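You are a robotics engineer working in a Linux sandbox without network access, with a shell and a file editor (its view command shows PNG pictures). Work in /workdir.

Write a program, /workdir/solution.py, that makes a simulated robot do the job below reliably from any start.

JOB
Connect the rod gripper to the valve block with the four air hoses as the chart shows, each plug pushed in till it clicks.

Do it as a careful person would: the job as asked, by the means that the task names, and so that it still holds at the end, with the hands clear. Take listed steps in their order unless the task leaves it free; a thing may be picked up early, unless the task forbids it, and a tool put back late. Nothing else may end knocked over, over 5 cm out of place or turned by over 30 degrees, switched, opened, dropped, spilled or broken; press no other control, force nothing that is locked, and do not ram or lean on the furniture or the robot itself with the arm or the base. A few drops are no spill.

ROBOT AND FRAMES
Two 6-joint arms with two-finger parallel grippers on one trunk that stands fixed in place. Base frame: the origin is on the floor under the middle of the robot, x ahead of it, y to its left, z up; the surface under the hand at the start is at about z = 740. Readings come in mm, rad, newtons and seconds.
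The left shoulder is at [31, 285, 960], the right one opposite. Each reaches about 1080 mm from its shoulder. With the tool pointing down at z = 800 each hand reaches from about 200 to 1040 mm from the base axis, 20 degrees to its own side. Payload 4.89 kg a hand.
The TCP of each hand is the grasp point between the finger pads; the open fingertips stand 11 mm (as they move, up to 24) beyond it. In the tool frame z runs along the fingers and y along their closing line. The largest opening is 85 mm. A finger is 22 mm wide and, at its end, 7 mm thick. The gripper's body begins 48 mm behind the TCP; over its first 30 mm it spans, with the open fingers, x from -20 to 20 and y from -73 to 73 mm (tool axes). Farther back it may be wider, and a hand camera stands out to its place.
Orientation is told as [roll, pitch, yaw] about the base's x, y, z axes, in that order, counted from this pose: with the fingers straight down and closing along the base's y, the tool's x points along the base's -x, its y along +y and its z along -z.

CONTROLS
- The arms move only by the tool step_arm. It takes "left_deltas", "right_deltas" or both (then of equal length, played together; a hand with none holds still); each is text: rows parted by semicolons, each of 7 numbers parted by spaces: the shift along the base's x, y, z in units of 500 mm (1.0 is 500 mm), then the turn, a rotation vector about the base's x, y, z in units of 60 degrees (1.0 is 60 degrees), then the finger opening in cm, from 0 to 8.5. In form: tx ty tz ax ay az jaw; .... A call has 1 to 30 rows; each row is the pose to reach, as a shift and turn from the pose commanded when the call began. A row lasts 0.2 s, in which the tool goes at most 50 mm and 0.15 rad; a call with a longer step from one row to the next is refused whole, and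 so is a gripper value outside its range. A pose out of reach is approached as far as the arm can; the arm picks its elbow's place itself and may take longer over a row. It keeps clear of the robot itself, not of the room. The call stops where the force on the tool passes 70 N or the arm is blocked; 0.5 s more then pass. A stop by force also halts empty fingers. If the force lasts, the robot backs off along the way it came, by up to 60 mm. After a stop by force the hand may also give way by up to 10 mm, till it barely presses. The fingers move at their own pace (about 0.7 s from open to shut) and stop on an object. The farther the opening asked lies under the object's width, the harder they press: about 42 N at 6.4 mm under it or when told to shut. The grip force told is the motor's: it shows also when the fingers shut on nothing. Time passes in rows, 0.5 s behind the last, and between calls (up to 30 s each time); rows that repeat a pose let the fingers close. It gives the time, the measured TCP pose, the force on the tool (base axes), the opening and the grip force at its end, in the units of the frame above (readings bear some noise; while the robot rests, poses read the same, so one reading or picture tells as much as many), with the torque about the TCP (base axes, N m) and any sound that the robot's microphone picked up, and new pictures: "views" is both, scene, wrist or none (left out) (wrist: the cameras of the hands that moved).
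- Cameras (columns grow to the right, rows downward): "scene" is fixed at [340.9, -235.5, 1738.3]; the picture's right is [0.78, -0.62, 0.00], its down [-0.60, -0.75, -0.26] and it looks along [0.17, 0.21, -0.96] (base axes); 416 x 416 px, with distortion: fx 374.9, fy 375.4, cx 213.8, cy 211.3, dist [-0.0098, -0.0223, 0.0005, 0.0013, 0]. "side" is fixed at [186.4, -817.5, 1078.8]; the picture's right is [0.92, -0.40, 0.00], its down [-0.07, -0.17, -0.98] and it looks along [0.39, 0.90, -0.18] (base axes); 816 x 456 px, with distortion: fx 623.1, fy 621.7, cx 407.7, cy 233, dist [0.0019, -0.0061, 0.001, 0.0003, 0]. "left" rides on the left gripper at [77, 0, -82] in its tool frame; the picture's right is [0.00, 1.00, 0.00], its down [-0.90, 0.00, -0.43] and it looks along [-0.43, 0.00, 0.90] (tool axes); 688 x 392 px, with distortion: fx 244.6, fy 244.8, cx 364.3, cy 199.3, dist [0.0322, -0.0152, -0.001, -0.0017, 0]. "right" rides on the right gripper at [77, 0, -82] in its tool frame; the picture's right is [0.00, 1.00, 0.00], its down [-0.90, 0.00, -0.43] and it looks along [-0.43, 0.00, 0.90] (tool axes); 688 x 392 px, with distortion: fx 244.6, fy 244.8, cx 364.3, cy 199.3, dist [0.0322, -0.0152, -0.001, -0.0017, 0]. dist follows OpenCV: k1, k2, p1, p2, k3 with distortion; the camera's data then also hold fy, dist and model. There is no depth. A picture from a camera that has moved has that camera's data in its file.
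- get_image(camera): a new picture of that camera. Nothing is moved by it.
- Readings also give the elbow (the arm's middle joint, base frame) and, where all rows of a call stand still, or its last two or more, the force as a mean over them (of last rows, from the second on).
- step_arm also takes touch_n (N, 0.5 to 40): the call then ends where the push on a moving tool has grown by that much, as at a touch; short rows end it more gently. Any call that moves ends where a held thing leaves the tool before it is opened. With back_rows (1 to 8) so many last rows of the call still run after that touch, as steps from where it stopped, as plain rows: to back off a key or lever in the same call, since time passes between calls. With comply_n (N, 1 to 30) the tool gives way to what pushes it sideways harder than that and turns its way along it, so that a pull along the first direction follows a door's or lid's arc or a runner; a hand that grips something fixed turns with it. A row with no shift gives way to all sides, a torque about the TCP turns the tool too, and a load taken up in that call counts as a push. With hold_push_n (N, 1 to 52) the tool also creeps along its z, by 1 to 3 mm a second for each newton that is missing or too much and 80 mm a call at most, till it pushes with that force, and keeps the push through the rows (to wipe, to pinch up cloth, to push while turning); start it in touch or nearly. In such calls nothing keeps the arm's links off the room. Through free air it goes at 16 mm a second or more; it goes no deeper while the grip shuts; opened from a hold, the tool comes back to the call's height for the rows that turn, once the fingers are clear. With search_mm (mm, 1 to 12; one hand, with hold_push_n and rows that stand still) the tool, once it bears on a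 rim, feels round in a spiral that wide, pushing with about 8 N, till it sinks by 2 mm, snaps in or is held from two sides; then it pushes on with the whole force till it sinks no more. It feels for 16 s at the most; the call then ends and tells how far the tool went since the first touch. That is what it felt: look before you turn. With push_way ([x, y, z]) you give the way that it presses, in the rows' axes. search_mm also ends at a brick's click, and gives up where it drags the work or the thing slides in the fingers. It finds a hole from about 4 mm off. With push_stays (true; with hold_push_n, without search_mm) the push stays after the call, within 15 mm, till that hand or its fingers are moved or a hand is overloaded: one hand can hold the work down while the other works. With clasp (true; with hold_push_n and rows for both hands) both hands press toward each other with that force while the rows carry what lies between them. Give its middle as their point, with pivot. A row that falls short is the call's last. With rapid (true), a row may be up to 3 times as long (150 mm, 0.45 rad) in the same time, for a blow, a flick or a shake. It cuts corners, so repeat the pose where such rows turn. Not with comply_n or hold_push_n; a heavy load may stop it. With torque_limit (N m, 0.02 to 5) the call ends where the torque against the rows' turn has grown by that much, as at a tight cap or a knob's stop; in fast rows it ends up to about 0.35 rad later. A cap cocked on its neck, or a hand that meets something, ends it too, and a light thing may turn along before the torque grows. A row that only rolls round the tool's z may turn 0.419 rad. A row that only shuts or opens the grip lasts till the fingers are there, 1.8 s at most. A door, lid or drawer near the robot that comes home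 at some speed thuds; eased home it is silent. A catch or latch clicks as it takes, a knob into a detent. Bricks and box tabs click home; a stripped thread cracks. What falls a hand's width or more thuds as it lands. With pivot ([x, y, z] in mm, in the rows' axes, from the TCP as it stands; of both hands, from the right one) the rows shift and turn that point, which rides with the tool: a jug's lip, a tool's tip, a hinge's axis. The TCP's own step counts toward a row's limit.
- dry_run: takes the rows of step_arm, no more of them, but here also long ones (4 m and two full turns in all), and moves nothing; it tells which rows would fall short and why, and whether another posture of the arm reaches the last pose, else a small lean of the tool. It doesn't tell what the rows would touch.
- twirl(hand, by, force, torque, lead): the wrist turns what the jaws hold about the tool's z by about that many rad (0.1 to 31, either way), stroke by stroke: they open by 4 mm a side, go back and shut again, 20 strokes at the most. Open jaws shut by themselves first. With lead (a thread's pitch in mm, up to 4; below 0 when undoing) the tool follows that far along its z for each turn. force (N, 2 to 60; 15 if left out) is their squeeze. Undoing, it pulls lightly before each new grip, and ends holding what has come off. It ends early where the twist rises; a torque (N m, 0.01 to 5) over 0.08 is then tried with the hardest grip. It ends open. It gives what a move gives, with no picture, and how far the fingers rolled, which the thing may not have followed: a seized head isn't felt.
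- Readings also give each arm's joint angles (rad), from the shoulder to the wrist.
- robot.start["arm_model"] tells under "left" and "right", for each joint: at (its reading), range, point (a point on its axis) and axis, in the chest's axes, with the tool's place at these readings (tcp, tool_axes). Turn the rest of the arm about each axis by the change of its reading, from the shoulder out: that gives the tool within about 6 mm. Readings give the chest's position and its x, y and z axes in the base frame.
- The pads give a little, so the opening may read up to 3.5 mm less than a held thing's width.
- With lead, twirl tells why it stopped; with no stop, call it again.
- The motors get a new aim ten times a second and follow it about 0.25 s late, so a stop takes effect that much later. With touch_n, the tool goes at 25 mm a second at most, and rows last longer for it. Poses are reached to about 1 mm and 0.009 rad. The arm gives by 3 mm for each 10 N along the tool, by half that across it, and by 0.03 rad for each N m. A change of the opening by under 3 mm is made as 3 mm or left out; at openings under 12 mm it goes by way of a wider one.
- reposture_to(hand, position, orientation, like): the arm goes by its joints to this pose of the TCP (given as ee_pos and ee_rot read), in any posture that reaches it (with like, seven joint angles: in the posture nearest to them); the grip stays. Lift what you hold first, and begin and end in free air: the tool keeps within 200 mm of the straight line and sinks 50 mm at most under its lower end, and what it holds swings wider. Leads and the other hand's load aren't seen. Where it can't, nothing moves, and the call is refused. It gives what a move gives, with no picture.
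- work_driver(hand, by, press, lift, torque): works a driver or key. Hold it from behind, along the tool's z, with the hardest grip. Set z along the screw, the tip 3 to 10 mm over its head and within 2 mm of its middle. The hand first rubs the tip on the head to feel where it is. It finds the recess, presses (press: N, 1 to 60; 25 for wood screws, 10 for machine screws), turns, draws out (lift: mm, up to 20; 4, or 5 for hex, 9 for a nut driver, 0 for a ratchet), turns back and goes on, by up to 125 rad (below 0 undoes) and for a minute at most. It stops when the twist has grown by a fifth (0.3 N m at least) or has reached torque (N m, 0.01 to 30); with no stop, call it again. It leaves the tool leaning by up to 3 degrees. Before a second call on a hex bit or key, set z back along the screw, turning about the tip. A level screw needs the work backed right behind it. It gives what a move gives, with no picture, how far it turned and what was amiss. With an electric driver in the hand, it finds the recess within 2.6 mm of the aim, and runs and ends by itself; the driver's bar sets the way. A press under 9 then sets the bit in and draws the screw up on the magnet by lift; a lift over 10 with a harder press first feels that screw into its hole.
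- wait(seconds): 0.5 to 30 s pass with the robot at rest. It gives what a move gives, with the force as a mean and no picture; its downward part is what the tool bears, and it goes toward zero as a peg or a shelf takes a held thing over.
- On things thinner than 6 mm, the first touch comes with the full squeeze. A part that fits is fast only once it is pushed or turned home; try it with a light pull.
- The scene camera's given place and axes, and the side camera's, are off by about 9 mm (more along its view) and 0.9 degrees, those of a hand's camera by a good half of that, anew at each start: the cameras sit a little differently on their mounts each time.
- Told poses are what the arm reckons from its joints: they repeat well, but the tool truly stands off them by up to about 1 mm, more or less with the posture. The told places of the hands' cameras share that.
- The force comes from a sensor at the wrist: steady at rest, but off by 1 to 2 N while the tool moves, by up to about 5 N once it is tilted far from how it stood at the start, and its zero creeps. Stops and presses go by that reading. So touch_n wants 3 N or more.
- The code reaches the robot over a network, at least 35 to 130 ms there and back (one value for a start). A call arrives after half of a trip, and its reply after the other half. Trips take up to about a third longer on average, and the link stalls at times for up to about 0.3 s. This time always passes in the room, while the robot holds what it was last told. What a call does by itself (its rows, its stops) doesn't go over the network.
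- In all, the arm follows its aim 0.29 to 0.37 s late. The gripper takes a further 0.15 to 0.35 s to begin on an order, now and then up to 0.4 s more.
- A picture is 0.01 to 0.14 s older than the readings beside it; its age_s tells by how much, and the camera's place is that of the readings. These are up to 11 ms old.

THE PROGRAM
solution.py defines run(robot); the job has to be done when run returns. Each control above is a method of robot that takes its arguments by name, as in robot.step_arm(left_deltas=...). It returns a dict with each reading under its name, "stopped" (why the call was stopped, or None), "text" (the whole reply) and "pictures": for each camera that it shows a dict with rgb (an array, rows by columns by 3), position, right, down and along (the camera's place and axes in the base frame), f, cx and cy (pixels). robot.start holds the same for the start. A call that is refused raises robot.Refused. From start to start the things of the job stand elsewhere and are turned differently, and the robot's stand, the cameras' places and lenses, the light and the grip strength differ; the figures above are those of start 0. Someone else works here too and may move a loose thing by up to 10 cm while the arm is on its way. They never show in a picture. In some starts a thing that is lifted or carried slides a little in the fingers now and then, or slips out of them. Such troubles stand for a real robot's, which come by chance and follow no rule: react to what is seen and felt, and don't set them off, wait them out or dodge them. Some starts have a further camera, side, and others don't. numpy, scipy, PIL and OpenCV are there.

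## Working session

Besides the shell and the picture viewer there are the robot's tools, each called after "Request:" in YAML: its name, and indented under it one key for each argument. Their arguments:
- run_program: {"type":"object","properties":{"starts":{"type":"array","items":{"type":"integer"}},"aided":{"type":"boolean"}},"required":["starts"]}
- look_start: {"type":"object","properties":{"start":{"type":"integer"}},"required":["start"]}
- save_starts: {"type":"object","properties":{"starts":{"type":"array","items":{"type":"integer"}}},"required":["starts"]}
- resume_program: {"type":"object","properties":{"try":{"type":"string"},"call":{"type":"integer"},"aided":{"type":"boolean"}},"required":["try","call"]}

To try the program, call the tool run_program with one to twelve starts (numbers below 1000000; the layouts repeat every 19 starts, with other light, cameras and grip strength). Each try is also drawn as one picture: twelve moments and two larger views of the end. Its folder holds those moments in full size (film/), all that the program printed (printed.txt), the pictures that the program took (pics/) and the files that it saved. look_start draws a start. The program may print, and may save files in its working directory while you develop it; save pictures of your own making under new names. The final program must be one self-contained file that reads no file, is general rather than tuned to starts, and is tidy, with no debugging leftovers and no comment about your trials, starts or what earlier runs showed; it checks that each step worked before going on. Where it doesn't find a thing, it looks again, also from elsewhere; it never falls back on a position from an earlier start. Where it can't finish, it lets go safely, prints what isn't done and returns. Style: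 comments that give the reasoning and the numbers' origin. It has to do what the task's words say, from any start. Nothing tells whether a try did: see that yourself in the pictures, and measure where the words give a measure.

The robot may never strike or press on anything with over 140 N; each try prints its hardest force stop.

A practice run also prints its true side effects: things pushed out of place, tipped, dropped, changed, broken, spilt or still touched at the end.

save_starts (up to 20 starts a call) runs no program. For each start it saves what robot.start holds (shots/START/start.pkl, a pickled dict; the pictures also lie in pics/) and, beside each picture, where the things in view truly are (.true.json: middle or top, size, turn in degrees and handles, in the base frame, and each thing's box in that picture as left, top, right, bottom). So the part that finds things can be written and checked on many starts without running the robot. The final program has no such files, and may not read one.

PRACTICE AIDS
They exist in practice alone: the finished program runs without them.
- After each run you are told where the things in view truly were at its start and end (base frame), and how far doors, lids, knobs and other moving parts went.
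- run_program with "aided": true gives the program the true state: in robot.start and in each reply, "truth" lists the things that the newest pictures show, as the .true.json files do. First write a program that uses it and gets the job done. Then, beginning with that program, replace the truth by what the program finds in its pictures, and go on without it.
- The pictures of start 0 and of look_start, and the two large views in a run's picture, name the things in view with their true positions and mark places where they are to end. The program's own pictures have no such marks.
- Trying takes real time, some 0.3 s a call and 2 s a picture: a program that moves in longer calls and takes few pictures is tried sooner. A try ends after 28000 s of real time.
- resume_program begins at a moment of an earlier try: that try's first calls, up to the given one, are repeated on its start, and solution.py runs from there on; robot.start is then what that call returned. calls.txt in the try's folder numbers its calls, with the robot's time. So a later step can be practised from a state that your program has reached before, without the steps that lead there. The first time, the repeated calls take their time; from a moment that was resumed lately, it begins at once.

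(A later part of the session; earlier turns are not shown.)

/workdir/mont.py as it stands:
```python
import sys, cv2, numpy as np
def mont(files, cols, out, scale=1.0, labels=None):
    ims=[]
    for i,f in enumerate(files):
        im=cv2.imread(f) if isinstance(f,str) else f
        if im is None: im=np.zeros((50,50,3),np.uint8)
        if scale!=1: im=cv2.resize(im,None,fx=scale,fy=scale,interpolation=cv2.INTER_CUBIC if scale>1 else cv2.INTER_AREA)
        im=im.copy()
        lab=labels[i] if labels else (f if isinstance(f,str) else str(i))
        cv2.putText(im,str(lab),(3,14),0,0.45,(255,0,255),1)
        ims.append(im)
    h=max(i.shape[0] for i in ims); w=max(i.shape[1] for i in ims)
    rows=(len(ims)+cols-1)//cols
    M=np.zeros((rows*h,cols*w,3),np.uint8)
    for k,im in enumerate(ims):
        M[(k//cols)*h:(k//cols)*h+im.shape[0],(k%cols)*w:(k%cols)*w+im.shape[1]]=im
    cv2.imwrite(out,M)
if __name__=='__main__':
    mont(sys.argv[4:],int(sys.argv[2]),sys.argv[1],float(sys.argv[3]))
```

Request:
run_program:
  starts: [1007,1008,1009,1010,1011,1012,1013,1014,1015,1016,1017,1018]

```text
start 1007: the program ran to its end; ended at 545 s after 279 calls; force stops 0; side effects: none; picture: runs/027_start1007/film.png
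truly, at the start (base frame, mm): blue air hose middle [420.0, -87.0, 745.0]; blue hose plug middle [552.0, -45.0, 747.0], turned -82.0 degrees; blue hose plug middle [553.0, -92.0, 747.0], turned -81.0 degrees; yellow air hose middle [499.0, 233.0, 743.0]; yellow hose plug middle [634.0, 217.0, 747.0], turned -106.0 degrees; yellow hose plug middle [623.0, 176.0, 747.0], turned -106.0 degrees; red air hose middle [435.0, 65.0, 743.0]; red hose plug middle [569.0, 40.0, 747.0], turned -109.0 degrees; red hose plug middle [555.0, 0.0, 747.0], turned -109.0 degrees; black air hose middle [455.0, -151.0, 745.0]; black hose plug middle [582.0, -194.0, 747.0], turned -117.0 degrees; black hose plug middle [573.0, -210.0, 747.0], turned -109.0 degrees
truly, at the end (base frame, mm): blue air hose middle [544.0, -29.0, 771.0]; blue hose plug middle [657.0, 119.0, 786.0], turned -89.0 degrees; blue hose plug middle [657.0, -181.0, 786.0], turned -91.0 degrees; yellow air hose middle [529.0, -12.0, 763.0]; yellow hose plug middle [657.0, 81.0, 786.0], turned -89.0 degrees; yellow hose plug middle [657.0, -105.0, 786.0], turned -91.0 degrees; red air hose middle [538.0, -88.0, 764.0]; red hose plug middle [657.0, 42.0, 786.0], turned -89.0 degrees; red hose plug middle [657.0, -219.0, 786.0], turned -91.0 degrees; black air hose middle [527.0, -72.0, 771.0]; black hose plug middle [657.0, -143.0, 786.0], turned 90.0 degrees; black hose plug middle [657.0, 5.0, 786.0], turned 90.0 degrees
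All four hoses are connected.

start 1008: the program ran to its end; ended at 572 s after 305 calls; force stops 0; side effects: none; picture: runs/027_start1008/film.png
truly, at the start (base frame, mm): blue air hose middle [461.0, -104.0, 745.0]; blue hose plug middle [597.0, -100.0, 747.0], turned -97.0 degrees; blue hose plug middle [591.0, -141.0, 747.0], turned -98.0 degrees; yellow air hose middle [409.0, 173.0, 743.0]; yellow hose plug middle [534.0, 120.0, 747.0], turned -122.0 degrees; yellow hose plug middle [512.0, 84.0, 747.0], turned -122.0 degrees; red air hose middle [455.0, -43.0, 745.0]; red hose plug middle [588.0, -8.0, 747.0], turned -84.0 degrees; red hose plug middle [589.0, -48.0, 747.0], turned -83.0 degrees; black air hose middle [380.0, -224.0, 743.0]; black hose plug middle [515.0, -229.0, 747.0], turned -101.0 degrees; black hose plug middle [507.0, -270.0, 747.0], turned -101.0 degrees; hose chart middle [890.0, 65.0, 928.0], turned -85.0 degrees
truly, at the end (base frame, mm): blue air hose middle [544.0, -31.0, 773.0]; blue hose plug middle [657.0, 118.0, 786.0], turned -89.0 degrees; blue hose plug middle [657.0, -181.0, 786.0], turned -91.0 degrees; yellow air hose middle [529.0, -13.0, 764.0]; yellow hose plug middle [657.0, 81.0, 786.0], turned -90.0 degrees; yellow hose plug middle [657.0, -105.0, 786.0], turned -91.0 degrees; red air hose middle [538.0, -91.0, 777.0]; red hose plug middle [657.0, -219.0, 786.0], turned 90.0 degrees; red hose plug middle [657.0, 43.0, 786.0], turned 90.0 degrees; black air hose middle [527.0, -68.0, 764.0]; black hose plug middle [657.0, 5.0, 786.0], turned -89.0 degrees; black hose plug middle [657.0, -143.0, 786.0], turned -90.0 degrees; hose chart middle [890.0, 65.0, 928.0], turned -85.0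 degrees
All four hoses are connected.

start 1009: the program ran to its end; ended at 372 s after 215 calls; force stops 0; side effects: none; picture: runs/027_start1009/film.png
truly, at the start (base frame, mm): blue air hose middle [320.0, -156.0, 746.0]; blue hose plug middle [438.0, -115.0, 747.0], turned -62.0 degrees; blue hose plug middle [460.0, -150.0, 747.0], turned -63.0 degrees; yellow air hose middle [364.0, 203.0, 743.0]; yellow hose plug middle [484.0, 139.0, 747.0], turned -127.0 degrees; yellow hose plug middle [458.0, 105.0, 747.0], turned -127.0 degrees; red air hose middle [308.0, -7.0, 743.0]; red hose plug middle [439.0, 28.0, 747.0], turned -84.0 degrees; red hose plug middle [444.0, -14.0, 747.0], turned -84.0 degrees; black air hose middle [267.0, -218.0, 743.0]; black hose plug middle [391.0, -199.0, 747.0], turned -95.0 degrees; black hose plug middle [408.0, -233.0, 747.0], turned -90.0 degrees; hose chart middle [799.0, -79.0, 928.0], turned -86.0 degrees
truly, at the end (base frame, mm): blue air hose middle [450.0, -38.0, 770.0]; blue hose plug middle [556.0, 118.0, 785.0], turned -88.0 degrees; blue hose plug middle [557.0, -181.0, 786.0], turned -90.0 degrees; yellow air hose middle [428.0, -12.0, 766.0]; yellow hose plug middle [557.0, 81.0, 787.0], turned -89.0 degrees; yellow hose plug middle [557.0, -105.0, 786.0], turned -90.0 degrees; red air hose middle [437.0, -89.0, 764.0]; red hose plug middle [557.0, 42.0, 786.0], turned -88.0 degrees; red hose plug middle [557.0, -218.0, 786.0], turned -92.0 degrees; black air hose middle [426.0, -65.0, 770.0]; black hose plug middle [557.0, 5.0, 786.0], turned -90.0 degrees; black hose plug middle [557.0, -143.0, 786.0], turned -90.0 degrees
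All four hoses are connected.

start 1010: the program ran to its end; ended at 464 s after 275 calls; force stops 0; side effects: none; picture: runs/027_start1010/film.png
truly, at the start (base frame, mm): blue air hose middle [333.0, 21.0, 743.0]; blue hose plug middle [453.0, 61.0, 747.0], turned -85.0 degrees; blue hose plug middle [471.0, 44.0, 747.0], turned -75.0 degrees; yellow air hose middle [341.0, 288.0, 743.0]; yellow hose plug middle [476.0, 298.0, 747.0], turned -95.0 degrees; yellow hose plug middle [473.0, 256.0, 747.0], turned -95.0 degrees; red air hose middle [344.0, 174.0, 745.0]; red hose plug middle [474.0, 174.0, 748.0], turned 96.0 degrees; red hose plug middle [449.0, 100.0, 747.0], turned 51.0 degrees; black air hose middle [315.0, -103.0, 743.0]; black hose plug middle [434.0, -38.0, 747.0], turned -70.0 degrees; black hose plug middle [448.0, -78.0, 747.0], turned -70.0 degrees
truly, at the end (base frame, mm): blue air hose middle [496.0, 121.0, 774.0]; blue hose plug middle [607.0, 269.0, 786.0], turned -89.0 degrees; blue hose plug middle [607.0, -31.0, 786.0], turned -90.0 degrees; yellow air hose middle [478.0, 137.0, 766.0]; yellow hose plug middle [607.0, 230.0, 786.0], turned -89.0 degrees; yellow hose plug middle [607.0, 45.0, 786.0], turned -91.0 degrees; red air hose middle [488.0, 63.0, 767.0]; red hose plug middle [607.0, -68.0, 786.0], turned 87.0 degrees; red hose plug middle [606.0, 192.0, 786.0], turned 92.0 degrees; black air hose middle [476.0, 82.0, 765.0]; black hose plug middle [607.0, 155.0, 786.0], turned -90.0 degrees; black hose plug middle [607.0, 7.0, 786.0], turned -91.0 degrees
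All four hoses are connected.

start 1011: the program ran to its end; ended at 517 s after 282 calls; force stops 0; side effects: none; picture: runs/027_start1011/film.png
truly, at the start (base frame, mm): blue air hose middle [413.0, -36.0, 748.0]; blue hose plug middle [552.0, -32.0, 747.0], turned -96.0 degrees; blue hose plug middle [537.0, -92.0, 747.0], turned -105.0 degrees; yellow air hose middle [392.0, 222.0, 743.0]; yellow hose plug middle [523.0, 186.0, 747.0], turned -114.0 degrees; yellow hose plug middle [505.0, 148.0, 747.0], turned -114.0 degrees; red air hose middle [404.0, -9.0, 743.0]; red hose plug middle [519.0, 63.0, 747.0], turned -65.0 degrees; red hose plug middle [522.0, 48.0, 747.0], turned -54.0 degrees; black air hose middle [476.0, -203.0, 743.0]; black hose plug middle [605.0, -242.0, 747.0], turned -115.0 degrees; black hose plug middle [587.0, -280.0, 747.0], turned -115.0 degrees; hose chart middle [825.0, -82.0, 928.0], turned -93.0 degrees
truly, at the end (base frame, mm): blue air hose middle [498.0, 7.0, 769.0]; blue hose plug middle [607.0, 168.0, 786.0], turned -87.0 degrees; blue hose plug middle [607.0, -131.0, 786.0], turned -91.0 degrees; yellow air hose middle [478.0, 37.0, 765.0]; yellow hose plug middle [607.0, 130.0, 786.0], turned -89.0 degrees; yellow hose plug middle [607.0, -55.0, 786.0], turned -91.0 degrees; red air hose middle [488.0, -29.0, 768.0]; red hose plug middle [607.0, 93.0, 786.0], turned -90.0 degrees; red hose plug middle [607.0, -169.0, 786.0], turned -91.0 degrees; black air hose middle [476.0, -18.0, 771.0]; black hose plug middle [607.0, 55.0, 786.0], turned -89.0 degrees; black hose plug middle [607.0, -93.0, 786.0], turned -90.0 degrees; hose chart middle [825.0, -82.0, 928.0], turned -93.0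 degrees
All four hoses are connected.

start 1012: the program ran to its end; ended at 473 s after 267 calls; force stops 0; side effects: none; picture: runs/027_start1012/film.png
truly, at the start (base frame, mm): blue air hose middle [364.0, -127.0, 745.0]; blue hose plug middle [482.0, -53.0, 747.0], turned -66.0 degrees; blue hose plug middle [490.0, -95.0, 747.0], turned -66.0 degrees; yellow air hose middle [391.0, 166.0, 743.0]; yellow hose plug middle [527.0, 172.0, 747.0], turned -96.0 degrees; yellow hose plug middle [522.0, 130.0, 747.0], turned -96.0 degrees; red air hose middle [406.0, 17.0, 743.0]; red hose plug middle [533.0, 68.0, 747.0], turned -77.0 degrees; red hose plug middle [542.0, 27.0, 747.0], turned -77.0 degrees; black air hose middle [390.0, -206.0, 745.0]; black hose plug middle [520.0, -198.0, 747.0], turned -95.0 degrees; black hose plug middle [526.0, -233.0, 747.0], turned -94.0 degrees; hose chart middle [829.0, -58.0, 928.0], turned -88.0 degrees
truly, at the end (base frame, mm): blue air hose middle [493.0, 19.0, 773.0]; blue hose plug middle [607.0, 168.0, 786.0], turned -89.0 degrees; blue hose plug middle [607.0, -131.0, 786.0], turned -91.0 degrees; yellow air hose middle [479.0, 38.0, 764.0]; yellow hose plug middle [607.0, 131.0, 786.0], turned -90.0 degrees; yellow hose plug middle [607.0, -55.0, 786.0], turned -90.0 degrees; red air hose middle [488.0, -40.0, 764.0]; red hose plug middle [607.0, 92.0, 786.0], turned -89.0 degrees; red hose plug middle [607.0, -169.0, 786.0], turned -91.0 degrees; black air hose middle [477.0, -17.0, 765.0]; black hose plug middle [607.0, 55.0, 786.0], turned -90.0 degrees; black hose plug middle [607.0, -93.0, 786.0], turned -90.0 degrees; hose chart middle [829.0, -58.0, 928.0], turned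 -88.0 degrees
All four hoses are connected.

start 1013: the program ran to its end; ended at 400 s after 223 calls; force stops 0; side effects: none; picture: runs/027_start1013/film.png
truly, at the start (base frame, mm): blue air hose middle [377.0, 35.0, 743.0]; blue hose plug middle [495.0, 101.0, 747.0], turned -70.0 degrees; blue hose plug middle [509.0, 62.0, 747.0], turned -70.0 degrees; yellow air hose middle [416.0, 338.0, 743.0]; yellow hose plug middle [540.0, 393.0, 747.0], turned -75.0 degrees; yellow hose plug middle [551.0, 352.0, 747.0], turned -75.0 degrees; red air hose middle [382.0, 194.0, 743.0]; red hose plug middle [517.0, 189.0, 747.0], turned -101.0 degrees; red hose plug middle [509.0, 147.0, 747.0], turned -101.0 degrees; black air hose middle [286.0, -147.0, 743.0]; black hose plug middle [404.0, -81.0, 747.0], turned -70.0 degrees; black hose plug middle [419.0, -121.0, 747.0], turned -70.0 degrees; hose chart middle [807.0, 158.0, 928.0], turned -89.0 degrees
truly, at the end (base frame, mm): blue air hose middle [446.0, 120.0, 764.0]; blue hose plug middle [557.0, 269.0, 786.0], turned -89.0 degrees; blue hose plug middle [557.0, -31.0, 786.0], turned -91.0 degrees; yellow air hose middle [428.0, 139.0, 768.0]; yellow hose plug middle [557.0, 231.0, 786.0], turned -90.0 degrees; yellow hose plug middle [557.0, 45.0, 786.0], turned -90.0 degrees; red air hose middle [438.0, 61.0, 764.0]; red hose plug middle [557.0, 193.0, 786.0], turned -90.0 degrees; red hose plug middle [557.0, -69.0, 786.0], turned -90.0 degrees; black air hose middle [427.0, 83.0, 765.0]; black hose plug middle [557.0, 155.0, 786.0], turned -90.0 degrees; black hose plug middle [557.0, 7.0, 786.0], turned -90.0 degrees
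All four hoses are connected.

start 1014: the program ran to its end; ended at 509 s after 278 calls; force stops 0; side effects: none; picture: runs/027_start1014/film.png
truly, at the start (base frame, mm): blue air hose middle [273.0, 8.0, 743.0]; blue hose plug middle [408.0, 51.0, 747.0], turned -84.0 degrees; blue hose plug middle [406.0, -32.0, 747.0], turned -94.0 degrees; yellow air hose middle [370.0, 229.0, 743.0]; yellow hose plug middle [504.0, 251.0, 747.0], turned -90.0 degrees; yellow hose plug middle [504.0, 209.0, 747.0], turned -90.0 degrees; red air hose middle [333.0, 20.0, 745.0]; red hose plug middle [460.0, 74.0, 747.0], turned -78.0 degrees; red hose plug middle [474.0, -4.0, 747.0], turned -90.0 degrees; black air hose middle [353.0, -230.0, 743.0]; black hose plug middle [487.0, -209.0, 747.0], turned -90.0 degrees; black hose plug middle [487.0, -251.0, 747.0], turned -90.0 degrees; hose chart middle [787.0, -29.0, 928.0], turned -95.0 degrees
truly, at the end (base frame, mm): blue air hose middle [445.0, 18.0, 766.0]; blue hose plug middle [557.0, 169.0, 785.0], turned -90.0 degrees; blue hose plug middle [557.0, -131.0, 786.0], turned -91.0 degrees; yellow air hose middle [428.0, 36.0, 767.0]; yellow hose plug middle [557.0, 131.0, 786.0], turned -90.0 degrees; yellow hose plug middle [557.0, -55.0, 786.0], turned -90.0 degrees; red air hose middle [437.0, -38.0, 764.0]; red hose plug middle [556.0, 92.0, 786.0], turned -88.0 degrees; red hose plug middle [556.0, -169.0, 786.0], turned -92.0 degrees; black air hose middle [427.0, -18.0, 766.0]; black hose plug middle [557.0, 55.0, 786.0], turned -90.0 degrees; black hose plug middle [557.0, -93.0, 786.0], turned -90.0 degrees
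All four hoses are connected.

start 1015: the program ran to its end; ended at 509 s after 271 calls; force stops 0; side effects: none; picture: runs/027_start1015/film.png
truly, at the start (base frame, mm): blue air hose middle [301.0, -3.0, 743.0]; blue hose plug middle [425.0, 52.0, 747.0], turned -75.0 degrees; blue hose plug middle [436.0, 11.0, 747.0], turned -75.0 degrees; yellow air hose middle [356.0, 242.0, 743.0]; yellow hose plug middle [491.0, 252.0, 747.0], turned -95.0 degrees; yellow hose plug middle [488.0, 210.0, 747.0], turned -95.0 degrees; red air hose middle [343.0, 149.0, 743.0]; red hose plug middle [478.0, 165.0, 747.0], turned -92.0 degrees; red hose plug middle [476.0, 123.0, 747.0], turned -92.0 degrees; black air hose middle [384.0, -50.0, 743.0]; black hose plug middle [509.0, 8.0, 747.0], turned -84.0 degrees; black hose plug middle [513.0, -34.0, 747.0], turned -84.0 degrees; hose chart middle [776.0, -10.0, 928.0], turned -92.0 degrees
truly, at the end (base frame, mm): blue air hose middle [445.0, 70.0, 763.0]; blue hose plug middle [557.0, 219.0, 786.0], turned -89.0 degrees; blue hose plug middle [557.0, -81.0, 786.0], turned -92.0 degrees; yellow air hose middle [428.0, 89.0, 769.0]; yellow hose plug middle [557.0, 181.0, 786.0], turned -90.0 degrees; yellow hose plug middle [557.0, -5.0, 786.0], turned -90.0 degrees; red air hose middle [437.0, 11.0, 769.0]; red hose plug middle [557.0, 143.0, 786.0], turned -90.0 degrees; red hose plug middle [557.0, -119.0, 786.0], turned -91.0 degrees; black air hose middle [428.0, 16.0, 764.0]; black hose plug middle [557.0, 105.0, 786.0], turned -90.0 degrees; black hose plug middle [557.0, -43.0, 786.0], turned -91.0 degrees; hose chart middle [776.0, -10.0, 928.0], turned -92.0 degrees
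All four hoses are connected.

start 1016: the program ran to its end; ended at 554 s after 294 calls; force stops 0; side effects: none; picture: runs/027_start1016/film.png
truly, at the start (base frame, mm): blue air hose middle [370.0, -47.0, 743.0]; blue hose plug middle [501.0, -89.0, 747.0], turned -118.0 degrees; blue hose plug middle [480.0, -120.0, 747.0], turned -111.0 degrees; yellow air hose middle [408.0, 152.0, 743.0]; yellow hose plug middle [543.0, 139.0, 747.0], turned -104.0 degrees; yellow hose plug middle [532.0, 98.0, 747.0], turned -104.0 degrees; red air hose middle [412.0, 15.0, 746.0]; red hose plug middle [546.0, 46.0, 747.0], turned -83.0 degrees; red hose plug middle [545.0, 10.0, 747.0], turned -82.0 degrees; black air hose middle [486.0, -168.0, 743.0]; black hose plug middle [601.0, -96.0, 747.0], turned -67.0 degrees; black hose plug middle [617.0, -135.0, 747.0], turned -67.0 degrees; hose chart middle [871.0, -81.0, 928.0], turned -90.0 degrees
truly, at the end (base frame, mm): blue air hose middle [545.0, -32.0, 775.0]; blue hose plug middle [657.0, 119.0, 786.0], turned -90.0 degrees; blue hose plug middle [657.0, -181.0, 786.0], turned -90.0 degrees; yellow air hose middle [528.0, -13.0, 766.0]; yellow hose plug middle [657.0, 81.0, 786.0], turned -89.0 degrees; yellow hose plug middle [657.0, -105.0, 786.0], turned -90.0 degrees; red air hose middle [537.0, -89.0, 768.0]; red hose plug middle [657.0, 43.0, 786.0], turned -90.0 degrees; red hose plug middle [657.0, -219.0, 786.0], turned -91.0 degrees; black air hose middle [527.0, -70.0, 762.0]; black hose plug middle [657.0, 5.0, 786.0], turned -90.0 degrees; black hose plug middle [657.0, -143.0, 786.0], turned -91.0 degrees; hose chart middle [871.0, -81.0, 928.0], turned -90.0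 degrees
All four hoses are connected.

start 1017: the program ran to its end; ended at 455 s after 253 calls; force stops 0; side effects: none; picture: runs/027_start1017/film.png
truly, at the start (base frame, mm): blue air hose middle [347.0, -53.0, 743.0]; blue hose plug middle [466.0, 3.0, 747.0], turned -64.0 degrees; blue hose plug middle [484.0, -35.0, 747.0], turned -64.0 degrees; yellow air hose middle [331.0, 330.0, 743.0]; yellow hose plug middle [465.0, 311.0, 747.0], turned -107.0 degrees; yellow hose plug middle [453.0, 271.0, 747.0], turned -107.0 degrees; red air hose middle [387.0, 123.0, 743.0]; red hose plug middle [522.0, 105.0, 747.0], turned -107.0 degrees; red hose plug middle [510.0, 64.0, 747.0], turned -107.0 degrees; black air hose middle [308.0, -141.0, 743.0]; black hose plug middle [421.0, -66.0, 747.0], turned -65.0 degrees; black hose plug middle [439.0, -104.0, 747.0], turned -65.0 degrees; hose chart middle [791.0, 232.0, 928.0], turned -89.0 degrees
truly, at the end (base frame, mm): blue air hose middle [445.0, 125.0, 766.0]; blue hose plug middle [557.0, 268.0, 786.0], turned -89.0 degrees; blue hose plug middle [557.0, -31.0, 786.0], turned -91.0 degrees; yellow air hose middle [428.0, 138.0, 766.0]; yellow hose plug middle [557.0, 231.0, 786.0], turned -89.0 degrees; yellow hose plug middle [557.0, 45.0, 786.0], turned -90.0 degrees; red air hose middle [438.0, 61.0, 764.0]; red hose plug middle [557.0, 192.0, 786.0], turned -88.0 degrees; red hose plug middle [557.0, -69.0, 786.0], turned -91.0 degrees; black air hose middle [426.0, 83.0, 768.0]; black hose plug middle [557.0, 155.0, 786.0], turned -90.0 degrees; black hose plug middle [557.0, 7.0, 786.0], turned -90.0 degrees; hose chart middle [791.0, 232.0, 928.0], turned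 -89.0 degrees
All four hoses are connected.

start 1018: the program ran to its end; ended at 389 s after 222 calls; force stops 0; side effects: none; picture: runs/027_start1018/film.png
truly, at the start (base frame, mm): blue air hose middle [353.0, -16.0, 743.0]; blue hose plug middle [462.0, 64.0, 747.0], turned -63.0 degrees; blue hose plug middle [481.0, 26.0, 747.0], turned -63.0 degrees; yellow air hose middle [376.0, 327.0, 743.0]; yellow hose plug middle [511.0, 347.0, 747.0], turned -90.0 degrees; yellow hose plug middle [511.0, 305.0, 747.0], turned -90.0 degrees; red air hose middle [425.0, 132.0, 743.0]; red hose plug middle [520.0, 229.0, 747.0], turned -53.0 degrees; red hose plug middle [545.0, 195.0, 747.0], turned -53.0 degrees; black air hose middle [439.0, -192.0, 743.0]; black hose plug middle [561.0, -133.0, 747.0], turned -73.0 degrees; black hose plug middle [573.0, -173.0, 747.0], turned -73.0 degrees; hose chart middle [835.0, 207.0, 928.0], turned -82.0 degrees
truly, at the end (base frame, mm): blue air hose middle [495.0, 120.0, 763.0]; blue hose plug middle [607.0, 269.0, 786.0], turned -89.0 degrees; blue hose plug middle [607.0, -31.0, 786.0], turned -91.0 degrees; yellow air hose middle [478.0, 138.0, 765.0]; yellow hose plug middle [607.0, 231.0, 786.0], turned -90.0 degrees; yellow hose plug middle [607.0, 45.0, 786.0], turned -90.0 degrees; red air hose middle [488.0, 62.0, 765.0]; red hose plug middle [607.0, 193.0, 786.0], turned -90.0 degrees; red hose plug middle [607.0, -69.0, 786.0], turned -91.0 degrees; black air hose middle [476.0, 83.0, 767.0]; black hose plug middle [607.0, 155.0, 786.0], turned -90.0 degrees; black hose plug middle [607.0, 7.0, 786.0], turned -90.0 degrees; hose chart middle [835.0, 207.0, 928.0], turned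 -82.0 degrees
All four hoses are connected.
```

```bash
cd /workdir && cp solution.py final_v9.py && ls runs/027_start1007 runs/027_start1007/pics | head -12; python3 - <<'E'
import glob,cv2,numpy as np
from mont import mont
ims=[];labs=[]
for d in sorted(glob.glob('runs/027_*')):
    im=cv2.imread(sorted(glob.glob(d+'/film/*'))[-1]); ims.append(cv2.resize(im,(480,int(480*im.shape[0]/im.shape[1])))); labs.append(d[-4:])
print(im.shape)
mont(ims,4,'v/a.png',1,labs)
E
```

```text
runs/027_start1007:
calls.txt
film
film.png
pics
printed.txt
solution.py

runs/027_start1007/pics:
000_left.json
000_left.png
000_right.json
(400, 640, 3)
```

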